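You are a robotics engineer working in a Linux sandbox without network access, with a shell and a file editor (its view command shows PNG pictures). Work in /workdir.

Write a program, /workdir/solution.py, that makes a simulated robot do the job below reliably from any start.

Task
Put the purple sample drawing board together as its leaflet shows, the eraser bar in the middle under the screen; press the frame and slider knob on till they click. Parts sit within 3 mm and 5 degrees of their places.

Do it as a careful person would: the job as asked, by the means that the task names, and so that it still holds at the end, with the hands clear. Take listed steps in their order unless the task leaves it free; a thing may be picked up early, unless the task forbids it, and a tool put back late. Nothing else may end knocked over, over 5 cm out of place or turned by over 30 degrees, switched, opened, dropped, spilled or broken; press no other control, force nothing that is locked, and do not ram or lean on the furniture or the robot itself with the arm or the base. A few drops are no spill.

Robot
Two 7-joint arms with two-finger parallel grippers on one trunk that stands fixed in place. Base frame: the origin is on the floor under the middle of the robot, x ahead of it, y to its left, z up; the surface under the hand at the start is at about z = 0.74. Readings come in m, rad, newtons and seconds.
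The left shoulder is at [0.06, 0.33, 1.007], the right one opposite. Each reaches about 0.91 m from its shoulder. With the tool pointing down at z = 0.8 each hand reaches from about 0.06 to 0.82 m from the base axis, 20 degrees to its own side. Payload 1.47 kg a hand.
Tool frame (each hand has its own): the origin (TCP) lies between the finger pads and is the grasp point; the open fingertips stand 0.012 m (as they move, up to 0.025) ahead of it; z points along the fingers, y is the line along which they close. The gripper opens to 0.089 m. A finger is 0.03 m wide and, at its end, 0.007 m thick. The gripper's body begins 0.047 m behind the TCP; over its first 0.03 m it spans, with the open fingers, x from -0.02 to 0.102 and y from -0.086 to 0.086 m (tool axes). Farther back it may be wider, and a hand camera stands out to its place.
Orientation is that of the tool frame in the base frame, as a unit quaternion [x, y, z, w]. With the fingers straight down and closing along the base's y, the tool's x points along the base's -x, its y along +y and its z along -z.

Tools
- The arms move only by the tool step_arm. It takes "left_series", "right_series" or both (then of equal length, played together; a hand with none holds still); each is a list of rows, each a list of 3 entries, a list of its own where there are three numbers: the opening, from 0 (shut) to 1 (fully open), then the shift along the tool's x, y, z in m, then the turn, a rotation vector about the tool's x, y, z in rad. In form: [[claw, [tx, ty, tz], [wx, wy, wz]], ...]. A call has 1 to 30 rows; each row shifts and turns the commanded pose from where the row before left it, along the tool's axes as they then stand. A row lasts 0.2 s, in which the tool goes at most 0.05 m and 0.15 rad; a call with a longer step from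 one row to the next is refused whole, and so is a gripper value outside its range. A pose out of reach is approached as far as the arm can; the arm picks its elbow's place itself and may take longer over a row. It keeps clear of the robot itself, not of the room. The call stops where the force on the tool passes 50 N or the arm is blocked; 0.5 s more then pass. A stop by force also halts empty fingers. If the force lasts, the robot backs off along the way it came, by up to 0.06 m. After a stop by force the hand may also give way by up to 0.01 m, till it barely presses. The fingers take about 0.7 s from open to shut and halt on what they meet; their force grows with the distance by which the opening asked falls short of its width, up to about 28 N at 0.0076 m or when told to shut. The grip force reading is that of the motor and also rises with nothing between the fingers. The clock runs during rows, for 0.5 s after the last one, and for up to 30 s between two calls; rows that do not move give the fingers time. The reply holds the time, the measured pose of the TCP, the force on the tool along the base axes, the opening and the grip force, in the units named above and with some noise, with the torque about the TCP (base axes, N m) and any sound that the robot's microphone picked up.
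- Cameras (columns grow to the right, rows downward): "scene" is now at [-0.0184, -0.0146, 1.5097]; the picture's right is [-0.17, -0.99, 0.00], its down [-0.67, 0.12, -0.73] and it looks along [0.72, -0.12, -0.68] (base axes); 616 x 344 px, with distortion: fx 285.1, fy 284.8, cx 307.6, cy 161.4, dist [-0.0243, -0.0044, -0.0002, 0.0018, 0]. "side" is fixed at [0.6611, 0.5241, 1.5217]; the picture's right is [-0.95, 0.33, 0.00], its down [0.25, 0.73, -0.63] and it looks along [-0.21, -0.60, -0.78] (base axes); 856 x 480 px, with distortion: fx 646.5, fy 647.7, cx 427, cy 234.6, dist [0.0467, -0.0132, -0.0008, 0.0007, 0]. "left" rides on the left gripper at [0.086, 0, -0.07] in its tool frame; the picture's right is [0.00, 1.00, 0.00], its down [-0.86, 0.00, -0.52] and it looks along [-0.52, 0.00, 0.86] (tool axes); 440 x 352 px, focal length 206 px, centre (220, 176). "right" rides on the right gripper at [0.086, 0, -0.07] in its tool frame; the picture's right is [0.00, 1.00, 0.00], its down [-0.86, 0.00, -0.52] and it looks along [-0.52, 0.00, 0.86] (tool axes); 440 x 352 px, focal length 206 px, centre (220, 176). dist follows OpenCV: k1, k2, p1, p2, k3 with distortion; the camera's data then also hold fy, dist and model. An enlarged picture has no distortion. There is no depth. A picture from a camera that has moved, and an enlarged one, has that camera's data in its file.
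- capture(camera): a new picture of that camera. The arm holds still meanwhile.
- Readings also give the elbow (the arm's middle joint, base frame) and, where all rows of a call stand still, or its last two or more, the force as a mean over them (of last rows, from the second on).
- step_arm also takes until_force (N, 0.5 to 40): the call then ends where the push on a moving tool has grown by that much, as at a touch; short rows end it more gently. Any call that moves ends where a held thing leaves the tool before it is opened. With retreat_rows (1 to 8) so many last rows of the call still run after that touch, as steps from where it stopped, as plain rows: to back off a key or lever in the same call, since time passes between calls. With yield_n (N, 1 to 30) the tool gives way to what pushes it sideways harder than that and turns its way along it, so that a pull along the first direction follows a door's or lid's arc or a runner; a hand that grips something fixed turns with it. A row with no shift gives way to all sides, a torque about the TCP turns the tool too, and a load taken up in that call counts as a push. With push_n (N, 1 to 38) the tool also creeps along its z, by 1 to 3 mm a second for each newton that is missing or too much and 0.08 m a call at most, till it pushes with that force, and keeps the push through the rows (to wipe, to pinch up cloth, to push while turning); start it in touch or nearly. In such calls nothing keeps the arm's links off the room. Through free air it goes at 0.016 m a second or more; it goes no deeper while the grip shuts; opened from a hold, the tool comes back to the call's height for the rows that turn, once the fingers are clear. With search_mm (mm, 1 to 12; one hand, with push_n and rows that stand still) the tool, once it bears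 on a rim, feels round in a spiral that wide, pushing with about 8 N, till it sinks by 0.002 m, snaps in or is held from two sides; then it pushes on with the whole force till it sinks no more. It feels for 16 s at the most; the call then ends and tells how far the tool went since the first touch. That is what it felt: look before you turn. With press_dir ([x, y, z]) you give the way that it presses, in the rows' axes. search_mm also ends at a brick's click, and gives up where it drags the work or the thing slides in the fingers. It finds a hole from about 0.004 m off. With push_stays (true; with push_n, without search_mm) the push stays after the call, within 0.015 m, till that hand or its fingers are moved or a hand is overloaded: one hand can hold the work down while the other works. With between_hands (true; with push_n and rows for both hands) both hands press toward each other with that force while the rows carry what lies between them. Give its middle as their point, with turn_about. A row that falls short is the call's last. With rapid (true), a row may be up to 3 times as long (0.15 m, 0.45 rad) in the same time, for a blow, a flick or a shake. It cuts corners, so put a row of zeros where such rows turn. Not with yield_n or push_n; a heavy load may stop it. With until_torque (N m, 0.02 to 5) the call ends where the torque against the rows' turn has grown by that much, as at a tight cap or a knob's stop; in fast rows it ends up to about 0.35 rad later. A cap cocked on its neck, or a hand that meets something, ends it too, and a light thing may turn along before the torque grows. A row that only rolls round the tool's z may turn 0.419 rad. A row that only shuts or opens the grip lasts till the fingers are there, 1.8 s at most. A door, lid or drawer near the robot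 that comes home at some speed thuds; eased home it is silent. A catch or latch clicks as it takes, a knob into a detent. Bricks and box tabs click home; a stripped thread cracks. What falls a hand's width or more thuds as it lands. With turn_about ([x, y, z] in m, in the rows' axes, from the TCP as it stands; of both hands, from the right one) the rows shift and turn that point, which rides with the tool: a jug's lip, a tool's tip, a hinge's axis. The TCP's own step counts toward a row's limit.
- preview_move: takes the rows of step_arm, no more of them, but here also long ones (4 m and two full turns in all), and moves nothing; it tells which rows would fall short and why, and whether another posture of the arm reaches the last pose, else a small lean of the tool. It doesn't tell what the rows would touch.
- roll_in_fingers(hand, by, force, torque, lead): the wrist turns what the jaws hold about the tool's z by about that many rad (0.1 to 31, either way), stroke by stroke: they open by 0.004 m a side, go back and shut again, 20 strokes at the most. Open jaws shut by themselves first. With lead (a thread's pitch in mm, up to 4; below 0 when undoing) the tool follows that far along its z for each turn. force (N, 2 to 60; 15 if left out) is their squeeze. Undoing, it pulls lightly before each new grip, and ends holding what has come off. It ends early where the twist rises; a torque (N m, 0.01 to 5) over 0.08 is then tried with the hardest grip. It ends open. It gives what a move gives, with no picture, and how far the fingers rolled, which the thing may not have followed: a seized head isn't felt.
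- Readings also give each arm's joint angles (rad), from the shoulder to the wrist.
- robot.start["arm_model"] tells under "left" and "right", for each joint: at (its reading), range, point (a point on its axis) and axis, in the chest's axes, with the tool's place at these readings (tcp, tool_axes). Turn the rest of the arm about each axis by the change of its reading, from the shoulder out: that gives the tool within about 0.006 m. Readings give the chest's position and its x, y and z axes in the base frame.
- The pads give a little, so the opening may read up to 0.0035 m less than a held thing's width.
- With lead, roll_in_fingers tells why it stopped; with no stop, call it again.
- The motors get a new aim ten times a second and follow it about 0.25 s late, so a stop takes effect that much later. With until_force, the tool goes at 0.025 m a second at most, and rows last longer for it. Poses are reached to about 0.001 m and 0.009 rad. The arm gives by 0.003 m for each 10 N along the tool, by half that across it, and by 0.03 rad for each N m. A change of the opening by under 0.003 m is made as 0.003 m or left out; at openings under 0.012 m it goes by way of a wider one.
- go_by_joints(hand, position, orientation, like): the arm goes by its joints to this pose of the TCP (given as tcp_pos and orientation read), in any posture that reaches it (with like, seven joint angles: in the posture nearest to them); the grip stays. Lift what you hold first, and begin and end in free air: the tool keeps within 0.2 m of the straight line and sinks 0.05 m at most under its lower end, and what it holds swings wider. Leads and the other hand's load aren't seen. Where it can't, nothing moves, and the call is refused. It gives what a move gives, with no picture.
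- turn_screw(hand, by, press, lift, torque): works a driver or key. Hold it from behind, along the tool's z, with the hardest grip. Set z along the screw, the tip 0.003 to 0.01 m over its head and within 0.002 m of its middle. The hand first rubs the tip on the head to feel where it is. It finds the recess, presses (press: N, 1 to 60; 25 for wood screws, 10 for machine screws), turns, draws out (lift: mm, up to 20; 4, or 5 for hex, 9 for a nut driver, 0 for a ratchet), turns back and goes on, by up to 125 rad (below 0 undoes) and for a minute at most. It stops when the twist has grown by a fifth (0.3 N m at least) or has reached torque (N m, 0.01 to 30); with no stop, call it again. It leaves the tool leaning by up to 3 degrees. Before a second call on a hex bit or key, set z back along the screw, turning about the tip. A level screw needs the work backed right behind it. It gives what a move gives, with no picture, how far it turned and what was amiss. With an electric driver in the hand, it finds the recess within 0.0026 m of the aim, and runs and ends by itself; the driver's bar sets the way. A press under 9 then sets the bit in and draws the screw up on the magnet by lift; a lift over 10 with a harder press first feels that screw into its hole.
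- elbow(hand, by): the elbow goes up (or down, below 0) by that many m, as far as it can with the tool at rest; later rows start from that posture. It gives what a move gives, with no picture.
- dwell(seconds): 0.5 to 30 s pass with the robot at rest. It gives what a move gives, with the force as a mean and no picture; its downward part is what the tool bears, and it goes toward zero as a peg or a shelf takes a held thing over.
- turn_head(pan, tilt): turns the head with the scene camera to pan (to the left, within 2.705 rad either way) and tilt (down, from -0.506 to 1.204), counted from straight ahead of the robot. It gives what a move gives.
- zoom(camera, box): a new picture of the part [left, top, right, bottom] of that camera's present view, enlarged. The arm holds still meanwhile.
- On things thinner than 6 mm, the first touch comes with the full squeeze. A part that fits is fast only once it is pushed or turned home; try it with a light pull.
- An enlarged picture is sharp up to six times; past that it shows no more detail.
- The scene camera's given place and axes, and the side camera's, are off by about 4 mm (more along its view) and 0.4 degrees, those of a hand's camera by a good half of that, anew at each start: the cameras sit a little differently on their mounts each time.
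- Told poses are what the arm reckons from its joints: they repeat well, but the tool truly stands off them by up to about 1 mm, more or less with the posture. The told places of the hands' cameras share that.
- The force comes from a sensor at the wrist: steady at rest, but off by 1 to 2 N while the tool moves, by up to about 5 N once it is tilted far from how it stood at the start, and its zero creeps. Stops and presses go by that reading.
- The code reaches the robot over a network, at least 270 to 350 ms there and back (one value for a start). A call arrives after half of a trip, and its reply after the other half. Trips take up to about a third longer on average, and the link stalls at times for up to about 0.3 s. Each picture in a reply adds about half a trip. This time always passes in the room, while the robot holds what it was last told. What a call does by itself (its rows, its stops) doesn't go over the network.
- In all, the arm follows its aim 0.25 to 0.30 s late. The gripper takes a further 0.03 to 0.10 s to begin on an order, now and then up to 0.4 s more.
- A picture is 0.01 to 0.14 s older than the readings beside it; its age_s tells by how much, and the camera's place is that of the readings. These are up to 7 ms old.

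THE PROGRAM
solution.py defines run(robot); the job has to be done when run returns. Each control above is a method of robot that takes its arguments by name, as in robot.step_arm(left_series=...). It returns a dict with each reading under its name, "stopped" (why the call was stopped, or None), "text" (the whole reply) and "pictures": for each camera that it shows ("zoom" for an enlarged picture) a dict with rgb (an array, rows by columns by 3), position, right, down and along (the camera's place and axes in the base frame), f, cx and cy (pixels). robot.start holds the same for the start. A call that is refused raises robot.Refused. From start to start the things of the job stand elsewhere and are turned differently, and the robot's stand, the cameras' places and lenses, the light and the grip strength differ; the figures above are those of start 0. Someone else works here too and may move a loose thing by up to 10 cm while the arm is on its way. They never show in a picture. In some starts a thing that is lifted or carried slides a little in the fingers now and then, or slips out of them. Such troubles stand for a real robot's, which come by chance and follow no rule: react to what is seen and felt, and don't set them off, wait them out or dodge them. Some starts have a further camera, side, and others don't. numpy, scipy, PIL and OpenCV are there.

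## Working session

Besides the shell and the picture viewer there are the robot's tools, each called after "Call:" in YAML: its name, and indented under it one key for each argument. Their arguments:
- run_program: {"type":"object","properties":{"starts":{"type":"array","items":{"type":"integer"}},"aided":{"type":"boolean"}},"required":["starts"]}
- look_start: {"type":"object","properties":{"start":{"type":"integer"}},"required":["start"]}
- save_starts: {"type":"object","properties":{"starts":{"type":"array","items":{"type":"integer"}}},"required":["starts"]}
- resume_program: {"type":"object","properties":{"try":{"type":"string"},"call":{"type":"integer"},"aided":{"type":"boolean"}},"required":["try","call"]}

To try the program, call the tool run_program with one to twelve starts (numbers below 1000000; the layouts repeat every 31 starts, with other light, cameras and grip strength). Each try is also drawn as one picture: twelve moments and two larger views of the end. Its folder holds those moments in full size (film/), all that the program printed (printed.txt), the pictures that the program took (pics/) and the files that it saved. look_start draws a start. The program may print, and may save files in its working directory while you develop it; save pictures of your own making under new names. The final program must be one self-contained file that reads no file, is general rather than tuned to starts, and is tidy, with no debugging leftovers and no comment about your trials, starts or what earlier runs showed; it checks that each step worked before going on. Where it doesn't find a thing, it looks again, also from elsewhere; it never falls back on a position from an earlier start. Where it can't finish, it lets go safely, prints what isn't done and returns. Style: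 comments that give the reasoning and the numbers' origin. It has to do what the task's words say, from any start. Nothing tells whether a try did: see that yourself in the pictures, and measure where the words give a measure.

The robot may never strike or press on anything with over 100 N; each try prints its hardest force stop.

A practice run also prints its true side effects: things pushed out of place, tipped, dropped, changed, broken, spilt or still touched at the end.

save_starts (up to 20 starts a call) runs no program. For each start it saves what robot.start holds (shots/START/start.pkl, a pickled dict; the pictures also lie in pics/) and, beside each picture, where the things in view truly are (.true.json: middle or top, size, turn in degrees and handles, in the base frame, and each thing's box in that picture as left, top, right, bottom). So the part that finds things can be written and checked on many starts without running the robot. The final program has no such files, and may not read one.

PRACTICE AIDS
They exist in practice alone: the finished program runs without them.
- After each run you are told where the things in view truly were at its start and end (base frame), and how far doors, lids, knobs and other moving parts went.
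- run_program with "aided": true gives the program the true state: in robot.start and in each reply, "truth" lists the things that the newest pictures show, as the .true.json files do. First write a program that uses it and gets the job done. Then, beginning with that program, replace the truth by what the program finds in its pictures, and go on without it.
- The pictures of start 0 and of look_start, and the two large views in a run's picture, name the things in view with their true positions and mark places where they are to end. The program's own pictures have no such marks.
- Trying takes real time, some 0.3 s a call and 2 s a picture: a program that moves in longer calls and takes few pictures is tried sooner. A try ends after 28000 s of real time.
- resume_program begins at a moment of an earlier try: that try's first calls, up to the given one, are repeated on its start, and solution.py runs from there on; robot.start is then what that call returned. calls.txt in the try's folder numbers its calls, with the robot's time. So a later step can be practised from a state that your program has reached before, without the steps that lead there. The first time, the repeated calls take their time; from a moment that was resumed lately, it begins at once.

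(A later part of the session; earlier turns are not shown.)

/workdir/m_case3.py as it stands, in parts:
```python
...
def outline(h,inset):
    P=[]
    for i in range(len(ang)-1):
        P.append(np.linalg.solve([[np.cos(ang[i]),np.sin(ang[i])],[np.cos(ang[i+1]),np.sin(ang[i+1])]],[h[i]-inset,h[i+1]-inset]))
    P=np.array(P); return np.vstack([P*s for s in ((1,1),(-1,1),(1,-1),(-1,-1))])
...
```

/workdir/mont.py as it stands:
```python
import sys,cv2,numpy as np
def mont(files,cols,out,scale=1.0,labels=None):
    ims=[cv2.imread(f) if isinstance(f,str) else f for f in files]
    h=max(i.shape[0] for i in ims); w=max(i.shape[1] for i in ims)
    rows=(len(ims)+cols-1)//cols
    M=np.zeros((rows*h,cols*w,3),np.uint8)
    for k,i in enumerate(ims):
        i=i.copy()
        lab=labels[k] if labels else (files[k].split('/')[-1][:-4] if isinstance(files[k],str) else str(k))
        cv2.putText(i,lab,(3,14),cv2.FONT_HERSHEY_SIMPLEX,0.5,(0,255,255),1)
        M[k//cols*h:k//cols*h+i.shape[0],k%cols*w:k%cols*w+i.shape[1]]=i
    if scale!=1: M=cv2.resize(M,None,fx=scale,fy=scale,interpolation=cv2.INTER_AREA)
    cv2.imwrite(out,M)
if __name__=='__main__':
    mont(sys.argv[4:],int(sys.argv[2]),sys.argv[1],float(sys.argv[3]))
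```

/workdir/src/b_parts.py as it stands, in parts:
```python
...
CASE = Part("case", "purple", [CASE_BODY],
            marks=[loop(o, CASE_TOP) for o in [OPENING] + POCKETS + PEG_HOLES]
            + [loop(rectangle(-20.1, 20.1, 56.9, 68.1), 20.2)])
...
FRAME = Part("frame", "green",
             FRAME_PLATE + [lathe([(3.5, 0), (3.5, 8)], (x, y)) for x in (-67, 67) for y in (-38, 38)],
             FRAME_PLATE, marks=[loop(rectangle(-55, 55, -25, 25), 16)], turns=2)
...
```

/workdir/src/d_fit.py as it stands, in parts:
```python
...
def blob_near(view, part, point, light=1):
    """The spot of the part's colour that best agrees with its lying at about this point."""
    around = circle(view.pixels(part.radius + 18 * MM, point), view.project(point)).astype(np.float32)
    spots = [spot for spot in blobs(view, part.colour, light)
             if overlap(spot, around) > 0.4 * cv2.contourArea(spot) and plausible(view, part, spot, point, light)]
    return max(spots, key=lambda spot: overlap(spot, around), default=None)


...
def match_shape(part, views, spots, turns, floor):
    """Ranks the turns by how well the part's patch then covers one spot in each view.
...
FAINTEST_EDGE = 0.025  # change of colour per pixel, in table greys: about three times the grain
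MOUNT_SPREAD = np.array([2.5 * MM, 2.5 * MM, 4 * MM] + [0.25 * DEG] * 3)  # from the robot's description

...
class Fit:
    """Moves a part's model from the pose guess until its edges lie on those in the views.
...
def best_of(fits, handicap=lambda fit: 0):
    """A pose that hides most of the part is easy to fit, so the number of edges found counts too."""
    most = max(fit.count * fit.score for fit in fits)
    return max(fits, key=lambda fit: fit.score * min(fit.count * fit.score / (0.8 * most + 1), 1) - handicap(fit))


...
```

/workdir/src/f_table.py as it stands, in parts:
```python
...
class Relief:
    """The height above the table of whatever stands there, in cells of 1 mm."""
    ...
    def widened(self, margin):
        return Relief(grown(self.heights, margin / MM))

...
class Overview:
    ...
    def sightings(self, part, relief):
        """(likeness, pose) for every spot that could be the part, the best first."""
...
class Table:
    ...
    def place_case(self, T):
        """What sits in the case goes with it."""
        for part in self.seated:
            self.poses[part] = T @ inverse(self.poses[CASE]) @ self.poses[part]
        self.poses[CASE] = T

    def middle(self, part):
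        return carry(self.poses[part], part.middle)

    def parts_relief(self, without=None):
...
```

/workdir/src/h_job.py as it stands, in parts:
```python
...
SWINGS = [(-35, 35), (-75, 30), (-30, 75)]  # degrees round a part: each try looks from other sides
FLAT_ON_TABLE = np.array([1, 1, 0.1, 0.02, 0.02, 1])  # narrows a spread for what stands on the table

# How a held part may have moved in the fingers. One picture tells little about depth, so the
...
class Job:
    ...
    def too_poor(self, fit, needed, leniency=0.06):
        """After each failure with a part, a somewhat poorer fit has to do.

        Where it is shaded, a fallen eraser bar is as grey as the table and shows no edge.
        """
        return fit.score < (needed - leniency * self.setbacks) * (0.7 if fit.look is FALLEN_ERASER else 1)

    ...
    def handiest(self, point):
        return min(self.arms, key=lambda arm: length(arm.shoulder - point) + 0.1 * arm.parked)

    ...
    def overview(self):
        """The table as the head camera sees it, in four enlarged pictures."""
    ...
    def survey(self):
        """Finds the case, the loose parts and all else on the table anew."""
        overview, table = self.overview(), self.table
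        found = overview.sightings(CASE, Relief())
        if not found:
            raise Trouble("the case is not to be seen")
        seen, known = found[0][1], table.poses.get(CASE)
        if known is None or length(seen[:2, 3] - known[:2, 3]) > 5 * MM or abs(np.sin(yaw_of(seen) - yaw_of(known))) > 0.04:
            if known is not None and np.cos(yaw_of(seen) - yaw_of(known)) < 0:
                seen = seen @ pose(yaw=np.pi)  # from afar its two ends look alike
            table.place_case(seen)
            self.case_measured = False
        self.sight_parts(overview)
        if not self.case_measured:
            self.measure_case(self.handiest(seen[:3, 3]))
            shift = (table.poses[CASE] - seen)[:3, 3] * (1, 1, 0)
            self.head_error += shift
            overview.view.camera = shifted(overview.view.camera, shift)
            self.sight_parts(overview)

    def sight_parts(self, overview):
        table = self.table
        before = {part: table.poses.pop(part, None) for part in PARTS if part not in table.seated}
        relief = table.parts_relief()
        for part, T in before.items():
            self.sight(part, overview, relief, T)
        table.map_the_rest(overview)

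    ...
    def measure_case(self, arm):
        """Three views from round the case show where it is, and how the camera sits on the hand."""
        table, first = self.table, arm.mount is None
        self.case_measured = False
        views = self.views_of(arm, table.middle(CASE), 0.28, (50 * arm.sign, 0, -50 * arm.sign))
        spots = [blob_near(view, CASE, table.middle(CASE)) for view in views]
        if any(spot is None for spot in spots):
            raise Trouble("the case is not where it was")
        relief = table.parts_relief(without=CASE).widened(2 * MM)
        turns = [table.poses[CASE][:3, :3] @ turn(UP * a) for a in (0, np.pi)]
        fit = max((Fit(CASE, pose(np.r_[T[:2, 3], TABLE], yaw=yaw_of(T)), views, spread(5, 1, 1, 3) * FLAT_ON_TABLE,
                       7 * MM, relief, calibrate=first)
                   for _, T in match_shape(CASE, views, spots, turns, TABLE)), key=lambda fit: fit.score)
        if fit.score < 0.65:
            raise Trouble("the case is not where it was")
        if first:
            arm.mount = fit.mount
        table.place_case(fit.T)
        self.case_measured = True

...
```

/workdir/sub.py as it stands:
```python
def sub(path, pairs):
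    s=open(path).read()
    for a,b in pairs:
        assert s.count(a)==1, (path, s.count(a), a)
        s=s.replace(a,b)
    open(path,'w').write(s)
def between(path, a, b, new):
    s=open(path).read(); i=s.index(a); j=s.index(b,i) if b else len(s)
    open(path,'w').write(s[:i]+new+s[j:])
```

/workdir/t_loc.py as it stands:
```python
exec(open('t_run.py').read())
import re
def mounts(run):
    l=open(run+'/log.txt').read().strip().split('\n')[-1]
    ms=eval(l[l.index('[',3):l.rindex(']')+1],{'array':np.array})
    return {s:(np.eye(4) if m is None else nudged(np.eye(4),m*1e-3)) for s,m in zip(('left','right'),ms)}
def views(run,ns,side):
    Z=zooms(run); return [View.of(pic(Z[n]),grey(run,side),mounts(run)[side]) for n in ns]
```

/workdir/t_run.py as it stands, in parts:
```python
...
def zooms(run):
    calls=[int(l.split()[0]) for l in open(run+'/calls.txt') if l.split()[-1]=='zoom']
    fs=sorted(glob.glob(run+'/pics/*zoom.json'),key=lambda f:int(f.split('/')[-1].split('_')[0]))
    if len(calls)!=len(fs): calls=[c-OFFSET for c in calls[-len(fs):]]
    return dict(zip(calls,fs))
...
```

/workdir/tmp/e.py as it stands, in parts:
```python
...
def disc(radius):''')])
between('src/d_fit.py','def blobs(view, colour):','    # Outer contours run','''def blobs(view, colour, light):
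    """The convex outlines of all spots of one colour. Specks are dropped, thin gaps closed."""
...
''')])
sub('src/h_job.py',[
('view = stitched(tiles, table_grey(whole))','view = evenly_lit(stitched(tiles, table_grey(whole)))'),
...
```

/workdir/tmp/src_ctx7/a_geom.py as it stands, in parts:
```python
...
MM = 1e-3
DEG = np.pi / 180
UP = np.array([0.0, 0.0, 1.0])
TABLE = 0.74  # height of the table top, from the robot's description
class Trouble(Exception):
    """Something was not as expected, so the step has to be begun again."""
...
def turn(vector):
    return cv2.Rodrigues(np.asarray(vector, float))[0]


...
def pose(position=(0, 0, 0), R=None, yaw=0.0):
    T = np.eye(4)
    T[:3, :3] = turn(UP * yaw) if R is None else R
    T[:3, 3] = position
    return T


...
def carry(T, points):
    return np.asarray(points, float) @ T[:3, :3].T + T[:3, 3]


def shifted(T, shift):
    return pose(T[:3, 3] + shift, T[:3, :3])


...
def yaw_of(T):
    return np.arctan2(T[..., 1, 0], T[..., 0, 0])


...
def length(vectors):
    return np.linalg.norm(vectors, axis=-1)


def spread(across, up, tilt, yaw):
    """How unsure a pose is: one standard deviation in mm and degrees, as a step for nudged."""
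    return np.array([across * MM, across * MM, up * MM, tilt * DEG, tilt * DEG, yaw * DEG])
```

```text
truly, parts that move: pink birthday box left front ear turns from 90 (shut) to 0 (open) degrees: -0 at the start, -0 to -0 on the way, -0 at the end; pink birthday box left side turns from 90 (shut) to 0 (open) degrees: -0 at the start, -0 to -0 on the way, -0 at the end; pink birthday box front wall turns from 90 (shut) to 0 (open) degrees: -0 at the start, -0 to -0 on the way, -0 at the end; pink birthday box wall top turns from 90 (shut) to 0 (open) degrees: -0 at the start, -0 to -0 on the way, -0 at the end; pink birthday box inner wall turns from 90 (shut) to 0 (open) degrees: -0 at the start, -0 to -0 on the way, -0 at the end; pink birthday box left back ear turns from 90 (shut) to 0 (open) degrees: 0 at the start, 0 to 0 on the way, 0 at the end; pink birthday box left lid wing turns from 90 (shut) to 0 (open) degrees: 0 at the start, 0 to 0 on the way, 0 at the end
frame: stopped in row 14 (right hand): the held thing left the tool; the commanded pose is now the measured one
frame: the case is not where it was
frame: the case is not where it was
frame: the case is not where it was
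frame: the case is not where it was
frame: the case is not where it was
Not done: frame, knob, stylus.

start 138: the program ran to its end; ended at 741 s after 451 calls; force stops 0; side effects: none; picture: runs/036_start138/film.png
truly, at the start (base frame, m): drawing board case middle [0.536, -0.062, 0.75], turned 83.0 degrees; eraser bar middle [0.427, 0.243, 0.752], turned 138.0 degrees; screen panel middle [0.652, 0.194, 0.76], turned -90.0 degrees; round shape stamp middle [0.744, -0.225, 0.751], turned 128.0 degrees; square shape stamp middle [0.701, 0.026, 0.751], turned -25.0 degrees; triangle shape stamp middle [0.696, -0.02, 0.751], turned -49.0 degrees; drawing stylus middle [0.491, 0.195, 0.761], turned -90.0 degrees; screen frame middle [0.711, -0.37, 0.748], turned -104.0 degrees; slider knob middle [0.654, -0.075, 0.747], turned -72.0 degrees; parts rest middle [0.582, 0.195, 0.75], turned -90.0 degrees; capital a sign letter middle [0.575, 0.345, 0.765], turned 170.0 degrees; capital h sign letter middle [0.56, 0.43, 0.765], turned -78.0 degrees; capital h sign letter middle [0.66, 0.32, 0.765], turned -82.0 degrees; capital b sign letter middle [0.645, 0.395, 0.765], turned -110.0 degrees
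truly, at the end (base frame, m): drawing board case middle [0.536, -0.063, 0.75], turned 83.0 degrees; eraser bar middle [0.548, -0.064, 0.757], turned 83.0 degrees; screen panel middle [0.528, -0.062, 0.756], turned -97.0 degrees; round shape stamp middle [0.56, -0.163, 0.764], turned 107.0 degrees; square shape stamp middle [0.526, -0.158, 0.764], turned -97.0 degrees; triangle shape stamp middle [0.494, -0.151, 0.764], turned -37.0 degrees; drawing stylus middle [0.548, 0.031, 0.76], turned 173.0 degrees; screen frame middle [0.528, -0.062, 0.761], turned -97.0 degrees; slider knob middle [0.587, -0.068, 0.769], turned -169.0 degrees; ring case middle [0.44, -0.545, 0.753], turned -80.0 degrees; pink birthday box left front ear middle [0.318, -0.653, 0.741], turned to -0.0 degrees (shut 90.0, open 0.0); pink birthday box left side middle [0.41, -0.653, 0.741], turned to -0.0 degrees (shut 90.0, open 0.0); pink birthday box left back ear middle [0.502, -0.653, 0.741], turned to 0.0 degrees (shut 90.0, open 0.0); pink birthday box front wall middle [0.318, -0.76, 0.741], turned to -0.0 degrees (shut 90.0, open 0.0); pink birthday box wall top middle [0.289, -0.76, 0.741], turned to -0.0 degrees (shut 90.0, open 0.0); capital r sign letter middle [0.55, 0.62, 0.765], turned -30.0 degrees
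truly, parts that move: pink birthday box left front ear turns from 90 (shut) to 0 (open) degrees: -0 at the start, -0 to -0 on the way, -0 at the end; pink birthday box left side turns from 90 (shut) to 0 (open) degrees: -0 at the start, -0 to -0 on the way, -0 at the end; pink birthday box left back ear turns from 90 (shut) to 0 (open) degrees: 0 at the start, 0 to 0 on the way, 0 at the end; pink birthday box front wall turns from 90 (shut) to 0 (open) degrees: -0 at the start, -0 to -0 on the way, -0 at the end; pink birthday box wall top turns from 90 (shut) to 0 (open) degrees: -0 at the start, -0 to -0 on the way, -0 at the end; pink birthday box inner wall turns from 90 (shut) to 0 (open) degrees: -0 at the start, -0 to -0 on the way, -0 at the end; pink birthday box left lid wing turns from 90 (shut) to 0 (open) degrees: 0 at the start, 0 to 0 on the way, 0 at the end
triangle stamp: it can't be made out clearly
The drawing board is put together.

start 139: the program ran to its end; ended at 718 s after 454 calls; force stops 0; side effects: none; picture: runs/036_start139/film.png
truly, at the start (base frame, m): drawing board case middle [0.607, 0.01, 0.75], turned -90.0 degrees; eraser bar middle [0.601, 0.251, 0.768], turned -4.0 degrees; screen panel middle [0.659, 0.251, 0.76], turned -91.0 degrees; round shape stamp middle [0.729, -0.043, 0.751], turned -44.0 degrees; square shape stamp middle [0.723, 0.16, 0.751], turned 104.0 degrees; triangle shape stamp middle [0.757, 0.049, 0.751], turned 58.0 degrees; drawing stylus middle [0.498, 0.252, 0.761], turned -91.0 degrees; screen frame middle [0.545, -0.224, 0.748], turned 99.0 degrees; slider knob middle [0.486, 0.0, 0.747], turned -70.0 degrees; parts rest middle [0.589, 0.252, 0.75], turned -91.0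 degrees; capital a sign letter middle [0.575, 0.395, 0.765], turned 170.0 degrees; capital h sign letter middle [0.56, 0.48, 0.765], turned -78.0 degrees; capital h sign letter middle [0.66, 0.37, 0.765], turned -82.0 degrees; capital b sign letter middle [0.645, 0.445, 0.765], turned -110.0 degrees
truly, at the end (base frame, m): drawing board case middle [0.607, 0.013, 0.75], turned -90.0 degrees; eraser bar middle [0.593, 0.012, 0.757], turned -90.0 degrees; screen panel middle [0.614, 0.012, 0.756], turned -90.0 degrees; round shape stamp middle [0.57, 0.108, 0.764], turned -74.0 degrees; square shape stamp middle [0.605, 0.108, 0.764], turned 90.0 degrees; triangle shape stamp middle [0.637, 0.112, 0.764], turned 30.0 degrees; drawing stylus middle [0.606, -0.084, 0.76], turned 0.0 degrees; screen frame middle [0.615, 0.013, 0.761], turned 90.0 degrees; slider knob middle [0.554, 0.011, 0.769], turned -159.0 degrees; pink birthday box left front ear middle [0.318, -0.603, 0.741], turned to -0.0 degrees (shut 90.0, open 0.0); pink birthday box left side middle [0.411, -0.603, 0.741], turned to -0.0 degrees (shut 90.0, open 0.0); ring case middle [0.44, -0.495, 0.753], turned -80.0 degrees; pink birthday box front wall middle [0.318, -0.71, 0.741], turned to -0.0 degrees (shut 90.0, open 0.0); pink birthday box wall top middle [0.289, -0.71, 0.741], turned to -0.0 degrees (shut 90.0, open 0.0); pink birthday box inner wall middle [0.261, -0.71, 0.741], turned to -0.0 degrees (shut 90.0, open 0.0); pink birthday box middle [0.411, -0.71, 0.741], turned -90.0 degrees
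truly, parts that move: pink birthday box left front ear turns from 90 (shut) to 0 (open) degrees: -0 at the start, -0 to -0 on the way, -0 at the end; pink birthday box left side turns from 90 (shut) to 0 (open) degrees: -0 at the start, -0 to -0 on the way, -0 at the end; pink birthday box front wall turns from 90 (shut) to 0 (open) degrees: -0 at the start, -0 to -0 on the way, -0 at the end; pink birthday box wall top turns from 90 (shut) to 0 (open) degrees: -0 at the start, -0 to -0 on the way, -0 at the end; pink birthday box inner wall turns from 90 (shut) to 0 (open) degrees: -0 at the start, -0 to -0 on the way, -0 at the end; pink birthday box left back ear turns from 90 (shut) to 0 (open) degrees: 0 at the start, 0 to 0 on the way, 0 at the end
frame: stopped in row 7 (right hand): the held thing left the tool; the commanded pose is now the measured one
The drawing board is put together.

start 140: the program ran to its end; ended at 722 s after 459 calls; force stops 0; side effects: none; picture: runs/036_start140/film.png
truly, at the start (base frame, m): drawing board case middle [0.607, -0.04, 0.75], turned -90.0 degrees; eraser bar middle [0.459, 0.165, 0.752], turned 35.0 degrees; screen panel middle [0.722, 0.17, 0.76], turned -100.0 degrees; round shape stamp middle [0.74, -0.09, 0.751], turned 11.0 degrees; square shape stamp middle [0.73, -0.18, 0.751], turned -178.0 degrees; triangle shape stamp middle [0.62, -0.19, 0.751], turned 40.0 degrees; drawing stylus middle [0.563, 0.199, 0.761], turned -100.0 degrees; screen frame middle [0.566, -0.31, 0.748], turned 136.0 degrees; slider knob middle [0.717, 0.032, 0.747], turned -180.0 degrees; capital a sign letter middle [0.575, 0.345, 0.765], turned 170.0 degrees; parts rest middle [0.653, 0.183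, 0.75], turned -100.0 degrees; capital h sign letter middle [0.66, 0.32, 0.765], turned -82.0 degrees; ring case middle [0.44, -0.545, 0.753], turned -80.0 degrees; capital h sign letter middle [0.56, 0.43, 0.765], turned -78.0 degrees; capital b sign letter middle [0.645, 0.395, 0.765], turned -110.0 degrees; capital p sign letter middle [0.73, 0.385, 0.765], turned -165.0 degrees
truly, at the end (base frame, m): drawing board case middle [0.606, -0.044, 0.75], turned -90.0 degrees; eraser bar middle [0.593, -0.044, 0.757], turned -89.0 degrees; screen panel middle [0.614, -0.045, 0.756], turned -90.0 degrees; round shape stamp middle [0.569, 0.051, 0.764], turned -4.0 degrees; square shape stamp middle [0.604, 0.052, 0.764], turned -180.0 degrees; triangle shape stamp middle [0.636, 0.055, 0.764], turned 30.0 degrees; drawing stylus middle [0.605, -0.14, 0.761], turned 0.0 degrees; screen frame middle [0.614, -0.044, 0.761], turned -90.0 degrees; slider knob middle [0.554, -0.044, 0.769], turned -150.0 degrees; ring case middle [0.44, -0.545, 0.753], turned -80.0 degrees; pink birthday box left front ear middle [0.318, -0.653, 0.741], turned to -0.0 degrees (shut 90.0, open 0.0); pink birthday box left side middle [0.411, -0.653, 0.741], turned to -0.0 degrees (shut 90.0, open 0.0); pink birthday box left back ear middle [0.502, -0.653, 0.741], turned to 0.0 degrees (shut 90.0, open 0.0); pink birthday box front wall middle [0.318, -0.76, 0.741], turned to -0.0 degrees (shut 90.0, open 0.0); pink birthday box wall top middle [0.289, -0.76, 0.741], turned to -0.0 degrees (shut 90.0, open 0.0); capital r sign letter middle [0.55, 0.62, 0.765], turned -30.0 degrees
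truly, parts that move: pink birthday box left front ear turns from 90 (shut) to 0 (open) degrees: -0 at the start, -0 to -0 on the way, -0 at the end; pink birthday box left side turns from 90 (shut) to 0 (open) degrees: -0 at the start, -0 to -0 on the way, -0 at the end; pink birthday box left back ear turns from 90 (shut) to 0 (open) degrees: 0 at the start, 0 to 0 on the way, 0 at the end; pink birthday box front wall turns from 90 (shut) to 0 (open) degrees: -0 at the start, -0 to -0 on the way, -0 at the end; pink birthday box wall top turns from 90 (shut) to 0 (open) degrees: -0 at the start, -0 to -0 on the way, -0 at the end; pink birthday box left lid wing turns from 90 (shut) to 0 (open) degrees: 0 at the start, 0 to 0 on the way, 0 at the end; pink birthday box inner wall turns from 90 (shut) to 0 (open) degrees: -0 at the start, -0 to -0 on the way, -0 at the end
The drawing board is put together.

start 141: the program ran to its end; ended at 693 s after 434 calls; force stops 0; side effects: none; picture: runs/036_start141/film.png
truly, at the start (base frame, m): drawing board case middle [0.471, -0.009, 0.75], turned 174.0 degrees; eraser bar middle [0.588, 0.275, 0.752], turned -75.0 degrees; screen panel middle [0.72, 0.18, 0.76], turned -90.0 degrees; round shape stamp middle [0.594, -0.162, 0.751], turned 159.0 degrees; square shape stamp middle [0.44, 0.103, 0.751], turned -10.0 degrees; triangle shape stamp middle [0.679, 0.003, 0.751], turned 96.0 degrees; drawing stylus middle [0.559, 0.18, 0.761], turned -90.0 degrees; screen frame middle [0.618, -0.249, 0.748], turned 171.0 degrees; slider knob middle [0.667, -0.132, 0.747], turned -71.0 degrees; capital a sign letter middle [0.575, 0.345, 0.765], turned 170.0 degrees; capital h sign letter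 middle [0.56, 0.43, 0.765], turned -78.0 degrees; capital h sign letter middle [0.66, 0.32, 0.765], turned -82.0 degrees; capital b sign letter middle [0.645, 0.395, 0.765], turned -110.0 degrees; parts rest middle [0.65, 0.18, 0.75], turned -90.0 degrees; capital t sign letter middle [0.555, 0.52, 0.765], turned -125.0 degrees; capital p sign letter middle [0.73, 0.385, 0.765], turned -165.0 degrees
truly, at the end (base frame, m): drawing board case middle [0.474, -0.008, 0.75], turned 175.0 degrees; eraser bar middle [0.475, 0.005, 0.757], turned 175.0 degrees; screen panel middle [0.473, -0.016, 0.756], turned -5.0 degrees; round shape stamp middle [0.573, 0.019, 0.764], turned -163.0 degrees; square shape stamp middle [0.57, -0.016, 0.764], turned -95.0 degrees; triangle shape stamp middle [0.564, -0.047, 0.764], turned 55.0 degrees; drawing stylus middle [0.378, 0.001, 0.76], turned -95.0 degrees; screen frame middle [0.474, -0.016, 0.761], turned 175.0 degrees; slider knob middle [0.478, 0.043, 0.769], turned -75.0 degrees; ring case middle [0.44, -0.545, 0.753], turned -80.0 degrees; pink birthday box left front ear middle [0.318, -0.653, 0.741], turned to -0.0 degrees (shut 90.0, open 0.0); pink birthday box left side middle [0.411, -0.653, 0.741], turned to -0.0 degrees (shut 90.0, open 0.0); pink birthday box left back ear middle [0.502, -0.653, 0.741], turned to 0.0 degrees (shut 90.0, open 0.0); pink birthday box front wall middle [0.318, -0.76, 0.741], turned to -0.0 degrees (shut 90.0, open 0.0); capital r sign letter middle [0.55, 0.62, 0.765], turned -30.0 degrees; pink birthday box wall top middle [0.289, -0.76, 0.741], turned to -0.0 degrees (shut 90.0, open 0.0)
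truly, parts that move: pink birthday box left front ear turns from 90 (shut) to 0 (open) degrees: -0 at the start, -0 to -0 on the way, -0 at the end; pink birthday box left side turns from 90 (shut) to 0 (open) degrees: -0 at the start, -0 to -0 on the way, -0 at the end; pink birthday box left back ear turns from 90 (shut) to 0 (open) degrees: 0 at the start, 0 to 0 on the way, 0 at the end; pink birthday box front wall turns from 90 (shut) to 0 (open) degrees: -0 at the start, -0 to -0 on the way, -0 at the end; pink birthday box wall top turns from 90 (shut) to 0 (open) degrees: -0 at the start, -0 to -0 on the way, -0 at the end; pink birthday box inner wall turns from 90 (shut) to 0 (open) degrees: -0 at the start, -0 to -0 on the way, -0 at the end; pink birthday box left lid wing turns from 90 (shut) to 0 (open) degrees: 0 at the start, 0 to 0 on the way, 0 at the end
The drawing board is put together.

start 142: the program ran to its end; ended at 720 s after 433 calls; force stops 0; side effects: none; picture: runs/036_start142/film.png
truly, at the start (base frame, m): drawing board case middle [0.552, 0.066, 0.75], turned -5.0 degrees; eraser bar middle [0.637, 0.39, 0.768], turned 157.0 degrees; screen panel middle [0.719, 0.358, 0.76], turned -89.0 degrees; round shape stamp middle [0.824, 0.369, 0.751], turned 140.0 degrees; square shape stamp middle [0.501, 0.242, 0.751], turned -34.0 degrees; triangle shape stamp middle [0.74, 0.04, 0.751], turned -23.0 degrees; drawing stylus middle [0.557, 0.354, 0.761], turned -89.0 degrees; screen frame middle [0.599, -0.167, 0.748], turned 132.0 degrees; slider knob middle [0.692, 0.217, 0.747], turned -39.0 degrees; capital a sign letter middle [0.575, 0.495, 0.765], turned 170.0 degrees; parts rest middle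 [0.649, 0.356, 0.75], turned -89.0 degrees; capital h sign letter middle [0.56, 0.58, 0.765], turned -78.0 degrees; capital h sign letter middle [0.66, 0.47, 0.765], turned -82.0 degrees; ring case middle [0.44, -0.395, 0.753], turned -80.0 degrees; capital b sign letter middle [0.645, 0.545, 0.765], turned -110.0 degrees
truly, at the end (base frame, m): drawing board case middle [0.552, 0.065, 0.75], turned -5.0 degrees; eraser bar middle [0.55, 0.053, 0.757], turned -6.0 degrees; screen panel middle [0.552, 0.073, 0.756], turned -5.0 degrees; round shape stamp middle [0.452, 0.038, 0.764], turned 135.0 degrees; square shape stamp middle [0.456, 0.073, 0.764], turned -95.0 degrees; triangle shape stamp middle [0.459, 0.111, 0.764], turned -5.0 degrees; drawing stylus middle [0.647, 0.055, 0.76], turned 85.0 degrees; screen frame middle [0.552, 0.073, 0.761], turned 175.0 degrees; slider knob middle [0.546, 0.014, 0.769], turned -59.0 degrees; pink birthday box front wall middle [0.318, -0.61, 0.741], turned to -0.0 degrees (shut 90.0, open 0.0); pink birthday box left front ear middle [0.318, -0.503, 0.741], turned to -0.0 degrees (shut 90.0, open 0.0); pink birthday box wall top middle [0.289, -0.61, 0.741], turned to -0.0 degrees (shut 90.0, open 0.0); pink birthday box inner wall middle [0.261, -0.61, 0.741], turned to -0.0 degrees (shut 90.0, open 0.0); pink birthday box middle [0.411, -0.61, 0.741], turned -90.0 degrees; pink birthday box left side middle [0.41, -0.503, 0.741], turned to -0.0 degrees (shut 90.0, open 0.0); pink birthday box right front ear middle [0.318, -0.717, 0.741], turned to -0.0 degrees (shut 90.0, open 0.0)
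truly, parts that move: pink birthday box front wall turns from 90 (shut) to 0 (open) degrees: -0 at the start, -0 to -0 on the way, -0 at the end; pink birthday box left front ear turns from 90 (shut) to 0 (open) degrees: -0 at the start, -0 to -0 on the way, -0 at the end; pink birthday box wall top turns from 90 (shut) to 0 (open) degrees: -0 at the start, -0 to -0 on the way, -0 at the end; pink birthday box inner wall turns from 90 (shut) to 0 (open) degrees: -0 at the start, -0 to -0 on the way, -0 at the end; pink birthday box left side turns from 90 (shut) to 0 (open) degrees: -0 at the start, -0 to -0 on the way, -0 at the end; pink birthday box right front ear turns from 90 (shut) to 0 (open) degrees: -0 at the start, -0 to -0 on the way, -0 at the end; pink birthday box left back ear turns from 90 (shut) to 0 (open) degrees: 0 at the start, 0 to 0 on the way, 0 at the end; pink birthday box left lid wing turns from 90 (shut) to 0 (open) degrees: 0 at the start, 0 to 0 on the way, 0 at the end
The drawing board is put together.
```

```bash
cd /workdir; python summ.py runs/036_start137 runs/036_start136 runs/036_start138; grep -n -A60 "held thing left" runs/036_start137/log.txt | cut -c1-250 | head -70; ls runs/036_start137/ov | tail -30
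```

```text
036_start137:
  [20]eraser lh0p0c1.8 v-0.1 (0.5,-0.2)
  [73]screen lh0p0c1.4 v5.1 (0.4,-0.5)
  [114]triang lh0p0c0.0 v-0.6 (0.4,-0.4)
  [151]square lh0p0c0.0 v0.1 (0.2,-0.7)
  [193]round rh0p0c0.3 v-0.4 (0.3,-1.7)
  [231]frame rh2p0c0.1 [249]!go row 14 (right hand): SLIP [271]!measure_case the case is not where it was [289]!measure_case the case is not where it was [307]!measure_case the case is not where it was [325]!measure_case the case is not where it was [342]!measure_case the case is not where it was
  calls 343 real 526
036_start136:
  [19]eraser lh2p0c0.9 v0.5 (0.4,-0.3)
  [75]screen lh0p16r-3c5.5 v-0.3 (0.3,-0.4)
  [117]triang rh0p0c0.0 v0.2 (0.7,-1.0)
  [159]square rh0p0c0.0 v-0.4 (0.3,-0.4)
  [198]round rh0p0c0.0 v-0.4 (0.5,-0.9)
  [239]frame rh3p0c0.0 [249]!grasp it is no longer where it was
  [257]frame rh3p0c0.0 v1.4 (0.4,1.5) rh0p0c0.0 *snap@18.7 (0.2,0.2)
  [324]knob rh0p24c2.5 v1.2 (0.2,1.6) rh0p0c0.0 *snap@13.5 (0.2,0.4)
  [389]stylus lh0p0c4.1 [403]!grasp the fingers met something on the way down
  [414]stylus rh0p0c5.9 v2.3 (0.9,2.0) inspect (0.8,-1.1) (0.3,-0.5) (0.4,-1.0) slider 0.2
  calls 482 real 702
036_start138:
  [19]eraser lh1p0c0.0 v0.1 (0.8,-0.2)
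  [72]screen lh0p0c1.3 v5.7 (0.4,-0.5)
  [110]triang [116]!locate it can't be made out clearly
  [124]triang rh0p0c0.9 v0.2 (0.5,-0.5)
  [169]square lh0p8c1.2 v0.0 (0.3,-0.5)
  [213]round rh0p0c0.2 v0.4 (0.2,-1.3)
  [258]frame rh3p0c0.0 v1.2 (0.4,1.4) rh0p0c0.0 *snap@25.3 (0.1,0.1)
  [316]knob rh0p-16c1.1 v1.6 (0.3,2.0) rh0p0c0.0 *snap@15.9 (0.6,0.5)
  [377]stylus rh0p0c2.8 v2.7 (1.0,1.3) inspect (0.4,-0.4) (0.3,-0.7) (0.2,-1.3) slider 1.2
  calls 451 real 662
159:[249]     r {} F [-0.2, -0.3, 0.1] gap 0.0 z 0.8192 stopped in row 14 (right hand): the held thing left the tool
160:[249] TROUBLE go stopped in row 14 (right hand): the held thing left the tool; the commanded pose is now the measured one
161-[249] recover t=416
162-[252] survey t=420
163-[260]   sighted {'cas': (507, 3, 10, 0), 'era': (510, 16, 16, 0), 'scr': (504, -4, 15, 0), 'tri': (588, -51, 23, 0), 'squ': (600, -20, 22, 0), 'rou': (609, 12, 21, 0), 'fra': (503, -91, 26, 17), 'kno': (643, -184, 7, 0), 'sty': (530, 217, 21, 0)}
164-[260] measure_case left t=427
165-[271] TROUBLE measure_case the case is not where it was
166-[271]     fit 265 case [0.16 0.16] 1307 d [ 1.74 -1.14 -0.   -0.   -0.   -0.39] z -0.0 tilt 0.0
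167-[271] recover t=450
168-[271] survey t=450
169-[278]   sighted {'cas': (507, 3, 10, 0), 'era': (510, 16, 16, 0), 'scr': (504, -4, 15, 0), 'tri': (588, -51, 23, 0), 'squ': (600, -20, 22, 0), 'rou': (609, 12, 21, 0), 'fra': (503, -91, 26, 17), 'kno': (642, -184, 7, 0), 'sty': (530, 217, 21, 0)}
170-[278] measure_case left t=456
171-[289] TROUBLE measure_case the case is not where it was
172-[289]     fit 282 case [0.16 0.17] 1340 d [   1.5    -1.12    0.     -0.      0.   -179.24] z 0.0 tilt 0.0
173-[289] recover t=478
174-[289] survey t=478
175-[296]   sighted {'cas': (507, 3, 10, 0), 'era': (510, 16, 16, 0), 'scr': (504, -4, 15, 0), 'tri': (588, -51, 23, 0), 'squ': (600, -20, 22, 0), 'rou': (609, 12, 21, 0), 'fra': (503, -91, 26, 17), 'kno': (642, -184, 7, 0), 'sty': (530, 217, 21, 0)}
176-[296] measure_case left t=484
177-[307] TROUBLE measure_case the case is not where it was
178-[307]     fit 301 case [0.16 0.16] 1293 d [ 2.17 -0.37 -0.    0.    0.   -0.57] z -0.0 tilt 0.0
179-[307] recover t=505
180-[307] survey t=505
181-[314]   sighted {'cas': (507, 3, 10, 0), 'era': (510, 16, 16, 0), 'scr': (504, -4, 15, 0), 'tri': (588, -51, 23, 0), 'squ': (600, -20, 22, 0), 'rou': (609, 12, 21, 0), 'fra': (503, -91, 26, 17), 'kno': (642, -184, 7, 0), 'sty': (530, 217, 21, 0)}
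182-[314] measure_case left t=511
183-[325] TROUBLE measure_case the case is not where it was
184-[325]     fit 318 case [0.17 0.17] 1296 d [ 2.17 -0.11  0.   -0.   -0.   -0.45] z 0.0 tilt 0.0
185-[325] recover t=533
186-[325] survey t=533
187-[332]   sighted {'cas': (507, 3, 10, 0), 'era': (510, 16, 16, 0), 'scr': (504, -4, 15, 0), 'tri': (588, -51, 23, 0), 'squ': (600, -20, 22, 0), 'rou': (609, 12, 21, 0), 'fra': (503, -91, 26, 17), 'kno': (640, -184, 9, 14), 'sty': (530, 217, 21, 0)
188-[332] measure_case left t=539
189-[342] TROUBLE measure_case the case is not where it was
190-[342]     fit 336 case [0.15 0.17] 1335 d [   1.07   -0.38   -0.      0.      0.   -179.65] z -0.0 tilt 0.0
191-[342] recover t=559
192-[343] mounts [array([-2.36, -0.26,  1.32,  0.4 , -1.87, -0.63]), array([ 1.15,  2.08,  0.29, -0.38,  1.72,  0.63])] real 526
216_round.jpg
220_case.jpg
220_round.jpg
228_case.jpg
228_round.jpg
231_case.jpg
231_round.jpg
234_frame.jpg
237_frame.jpg
241_frame.jpg
260_survey.jpg
265_case.jpg
268_case.jpg
271_case.jpg
278_survey.jpg
282_case.jpg
286_case.jpg
289_case.jpg
296_survey.jpg
301_case.jpg
304_case.jpg
307_case.jpg
314_survey.jpg
318_case.jpg
321_case.jpg
325_case.jpg
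332_survey.jpg
336_case.jpg
339_case.jpg
342_case.jpg
```

```bash
cd /workdir/runs/036_start137/ov && python /workdir/mont.py /tmp/m1.jpg 3 1.2 265_case.jpg 268_case.jpg 271_case.jpg
```

```text
(no output)
```

View /tmp/m1.jpg

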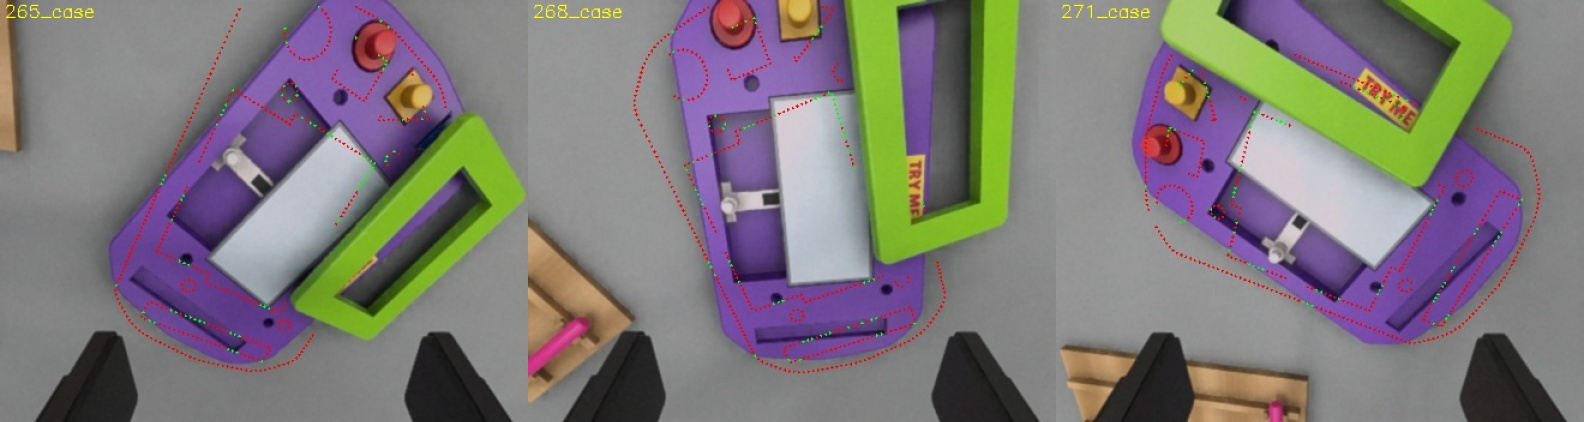

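```bash
cd /workdir && python - <<'EOF'
from sub import *
open('src/d_fit.py','a').write('''

def recognise_case(views, guess, relief, calibrate):
    """Fits the case, either way round, to views that show it near the guess. None if they don't."""
    spots = [blob_near(view, CASE, carry(guess, CASE.middle)) for view in views]
    if any(spot is None for spot in spots):
        return None
    turns = [guess[:3, :3] @ turn(UP * a) for a in (0, np.pi)]
    guesses = [pose(np.r_[T[:2, 3], TABLE], yaw=yaw_of(T)) for _, T in match_shape(CASE, views, spots, turns, TABLE)]
    # What has fallen onto the case hides some of its outline. Then fits begin round about, too.
    fits = []
    for x, y, yaw in sorted(itertools.product((0, -12, 12), (0, -12, 12), range(-20, 21, 10)), key=length):
        fits += [Fit(CASE, T @ pose((x * MM, y * MM, 0), yaw=yaw * DEG), views, spread(5, 1, 1, 3) * FLAT_ON_TABLE,
                     7 * MM, relief, calibrate=calibrate) for T in guesses]
        if max(fit.score for fit in fits) > 0.8:
            break
    return max(fits, key=lambda fit: fit.score)
''')
sub('src/d_fit.py',[("MOUNT_SPREAD = np","FLAT_ON_TABLE = np.array([1, 1, 0.1, 0.02, 0.02, 1])  # narrows a spread for what stands on the table\nMOUNT_SPREAD = np")])
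sub('src/h_job.py',[("FLAT_ON_TABLE = np.array([1, 1, 0.1, 0.02, 0.02, 1])  # narrows a spread for what stands on the table\n","")])
between('src/h_job.py',"        spots = [blob_near(view, CASE, table.middle(CASE))","        if first:\n",'''        fit = recognise_case(views, table.poses[CASE], table.parts_relief(without=CASE).widened(2 * MM), first)
        if fit is None or self.too_poor(fit, 0.65, leniency=0.03):
            raise Trouble("the case is not where it was")
''')
between('src/h_job.py',"        overview, table = self.overview(), self.table\n","    def sight_parts(",'''        overview, table = self.overview(), self.table
        known = table.poses.get(CASE)
        guesses = [T for _, T in overview.sightings(CASE, Relief())[:1]] + [known] * (known is not None)
        if not guesses:
            raise Trouble("the case is not to be seen")
        seen = best_of([Fit(CASE, T, [overview.view], spread(3, 1, 1, 3), 4 * MM) for T in guesses]).T
        if known is None:
            table.place_case(seen)
        else:
            seen = seen @ pose(yaw=np.pi * (seen[:3, 0] @ known[:3, 0] < 0))  # from afar its ends look alike
            if length(carry(seen, CASE.corners) - carry(known, CASE.corners)).max() > 6 * MM:
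                table.place_case(seen)
                self.case_measured = False
        self.sight_parts(overview)
        if not self.case_measured:
            self.measure_case(self.handiest(seen[:3, 3]))
            if not self.head_error.any():
                self.head_error = (table.poses[CASE] - seen)[:3, 3] * (1, 1, 0)
                overview.view.camera = shifted(overview.view.camera, self.head_error)
            self.sight_parts(overview)

''')
EOF
cat > t_case.py <<'EOF'
exec(open('t_loc.py').read()); exec(open('t_ov.py').read())
import time
run='runs/036_start137'
ov=overview(run,260); ov0=overview(run,8) if 8 in zooms(run) else None
s=ov.sightings(CASE,Relief())[0]; print(s[0],s[1][:3,3],yaw_of(s[1])/DEG)
known=pose((.509,-.010,.74),yaw=149*DEG)
for T in (s[1],known,shifted(known,(0.005,0.003,0)),shifted(known,(-0.005,0.0,0))):
    f=Fit(CASE,T,[ov.view],spread(3,1,1,3),4*MM); print(round(f.score,2),f.count,f.T[:3,3]*1e3,yaw_of(f.T)/DEG)
t=Table(); t.poses[CASE]=s[1]; t.poses[FRAME]=ov.sightings(FRAME,t.parts_relief())[0][1]
vs=views(run,(265,268,271),'left')
for rel in (None,t.parts_relief(without=CASE).widened(2*MM)):
    t0=time.time(); f=recognise_case(vs,pose(np.r_[s[1][:2,3],TABLE],yaw=yaw_of(s[1])),rel,False); print(round(f.score,2),f.count,f.T[:3,3]*1e3,yaw_of(f.T)/DEG,time.time()-t0)
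EOF
python t_case.py; sed -n '/install stylus/,/inspect/p' runs/036_start136/log.txt | cut -c1-250 | head -30;  grep -B3 -A3 "made out" runs/036_start138/log.txt | cut -c1-300
```

```text
[389] install stylus t=617
[389] locate left stylus t=617
[398]     fit 395 stylus [0.97 0.98 0.97 0.76 0.96 0.73 0.77 0.96 0.98] 256 d [ 2.69 -1.34 -1.06 -0.04  0.   -0.68] z 20.5 tilt 0.0
[398] aside 275.65 above 0.47
[398]   plan left hold 0 pitch 0 roll 0 cost 4.1 staged False tilt after 0
[398] grasp stylus  t=633
[402]     fit 401 stylus [0.95] 146 d [-0.03 -0.21  0.02  0.   -0.   -0.23] z 20.5 tilt 0.0
[403]     l {'until_force': 4} F [0.4, 0.1, 1.2] gap 0.0195 z 0.7853 stopped in row 8 (left hand): touch; the commanded pose now lies on the row's line, as far along as the tool got
[403] TROUBLE grasp the fingers met something on the way down
[403] recover t=643
[406] survey t=647
[414]   sighted {'cas': (576, -106, 10, 0), 'era': (584, -116, 17, 0), 'scr': (571, -99, 15, 0), 'tri': (478, -137, 22, 0), 'squ': (502, -167, 23, 0), 'rou': (525, -194, 23, 0), 'fra': (571, -99, 21, 0), 'kno': (608, -146, 29, 0), 'sty': (590, 135, 2
[414] install stylus t=654
[414] locate left stylus t=654
[422]     fit 419 stylus [0.97 0.96 0.95 0.77 0.79 0.96 0.81 0.78 0.97] 256 d [ 2.51 -1.09 -0.12 -0.08  0.01 -0.72] z 21.4 tilt 0.0
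[422] aside 275.94 above 1.41
[422]   plan right hold 0 pitch 0 roll 0 cost 5.9 staged False tilt after 0
[422] grasp stylus  t=673
[429]     fit 427 stylus [0.96] 137 d [-0.45 -0.17 -0.08 -0.03  0.    0.26] z 21.3 tilt 0.0
[430]     r {'until_force': 4} F [0.2, 0.3, -0.3] gap 0.0204 z 0.7838 
[433] insert stylus  t=697
[438] load 0.92 0.92
[438]     fit 438 stylus [0.92] 50 d [-0.07  0.07 -0.04  0.07  0.05  0.4 ] z 41.6 tilt 0.1
[438]     fit 438 case [0.98] 58 d [ 0.37  0.12 -0.06  0.    0.   -0.08] z -0.0 tilt 0.0
[438] align: 0.50 14.23
[440]     r {'until_force': 4} F [-0.2, 0.2, -0.7] gap 0.0107 z 0.7893 
[442] load 0.9387755102040817 0.9387755102040817
[442]     fit 442 stylus [0.94] 49 d [-0.01 -0.02  0.02  0.01  0.01  0.04] z 27.0 tilt 0.1
[442]     fit 442 case [0.96] 56 d [ 0.15 -0.1  -0.17  0.    0.   -0.15] z -0.2 tilt 0.0
[442] align: 1.24 0.33
[110] aside 0.42 above -0.50
[110] install triangle stamp t=190
[110] locate left triangle stamp t=190
[116] TROUBLE locate it can't be made out clearly
[116]     fit 113 triangle stamp [0.74 0.74 0.74 0.7  0.74 0.74 0.74 0.73 0.79 0.76 0.79 0.79 0.81 0.78 0.73 0.73 0.73 0.7  0.73 0.73 0.73 0.7 ] 234 d [  -1.16   -1.52   13.07 -163.26   56.3     4.84] z 13.0 tilt 172.0
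[116] recover t=200
[116] survey t=200Traceback (most recent call last):
  File "/workdir/t_case.py", line 4, in <module>
    ov=overview(run,260); ov0=overview(run,8) if 8 in zooms(run) else None
                              ~~~~~~~~^^^^^^^
  File "<string>", line 7, in overview
  File "<string>", line 943, in stitched
IndexError: list index out of range
```

```bash
cd /workdir && sed -i 's/; ov0=overview.*$//' t_case.py && python t_case.py; cd runs/036_start138/ov; ls | sed -n 20,40p; python /workdir/mont.py /tmp/m1.jpg 3 1.2 113_triangle.jpg 116_triangle.jpg ../../036_start136/ov/401_stylus.jpg
```

```text
0.5307543001936398 [0.51 0.   0.74] 164.60878802915303
0.21 311 [512.27   3.4  740.06] 164.0512824873904
0.72 318 [512.59 -10.42 740.4 ] 148.84335661593724
0.73 318 [512.93 -10.4  740.03] 148.8392796953526
0.25 321 [505.23  -8.9  740.17] 150.00753132844446
0.77 1672 [508.52  -9.48 740.11] 148.67943399842665 12.150547981262207
0.92 1241 [508.52  -9.46 740.11] 148.67955264923845 4.780959844589233
075_screen.jpg
078_screen.jpg
081_screen.jpg
092_case.jpg
092_screen.jpg
096_case.jpg
096_screen.jpg
107_case.jpg
107_screen.jpg
110_case.jpg
110_screen.jpg
113_triangle.jpg
116_triangle.jpg
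124_survey.jpg
129_triangle.jpg
132_triangle.jpg
136_triangle.jpg
147_case.jpg
147_triangle.jpg
151_case.jpg
151_triangle.jpg
```

View /tmp/m1.jpg

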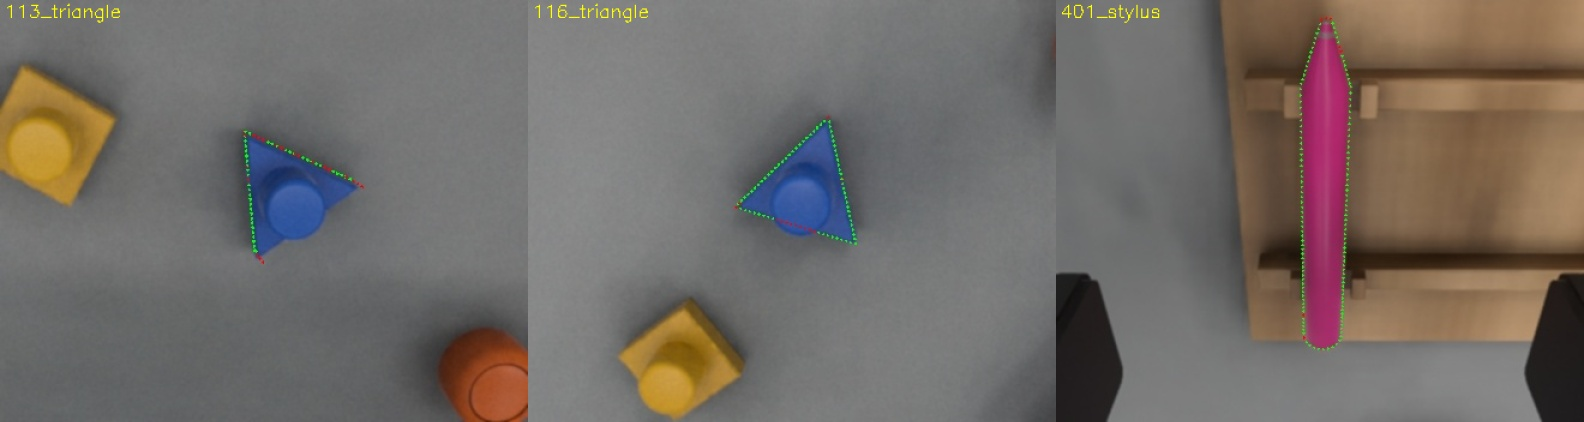

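```bash
cd /workdir && for d in runs/02[78]_* runs/031_* runs/036_*; do awk -v d=$d '/\] install /{p=$3} /TROUBLE/{sub(/.*TROUBLE /,""); sub(/stopped in row [0-9]+ \([a-z]+ hand\)/,""); print p, substr($0,1,50)}' $d/log.txt; done | sort | uniq -c | sort -rn
```

```text
      7 eraser grasp it is no longer where it was
      6 triangle grasp no grip reaches it
      6 eraser locate the left hand can't look there
      5 frame measure_case the case is not where it was
      5 eraser locate it is not where it seemed to be
      3 stylus grasp no grip reaches it
      3 screen go : the held thing left the tool; the commanded p
      3 frame go : the held thing left the tool; the commanded p
      2 triangle locate it can't be made out clearly
      2 triangle grasp it is no longer where it was
      2 stylus grasp the fingers met something on the way down
      2 round grasp it is no longer where it was
      2 frame grasp it is no longer where it was
      2 eraser search it is not to be seen
      2 eraser insert : the held thing left the tool; the command
      1 square grasp it is no longer where it was
      1 knob locate it can't be made out clearly
      1 knob insert it is not in the fingers as it was
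      1 eraser grasp no grip reaches it
      1 eraser go : the held thing left the tool; the commanded p
```

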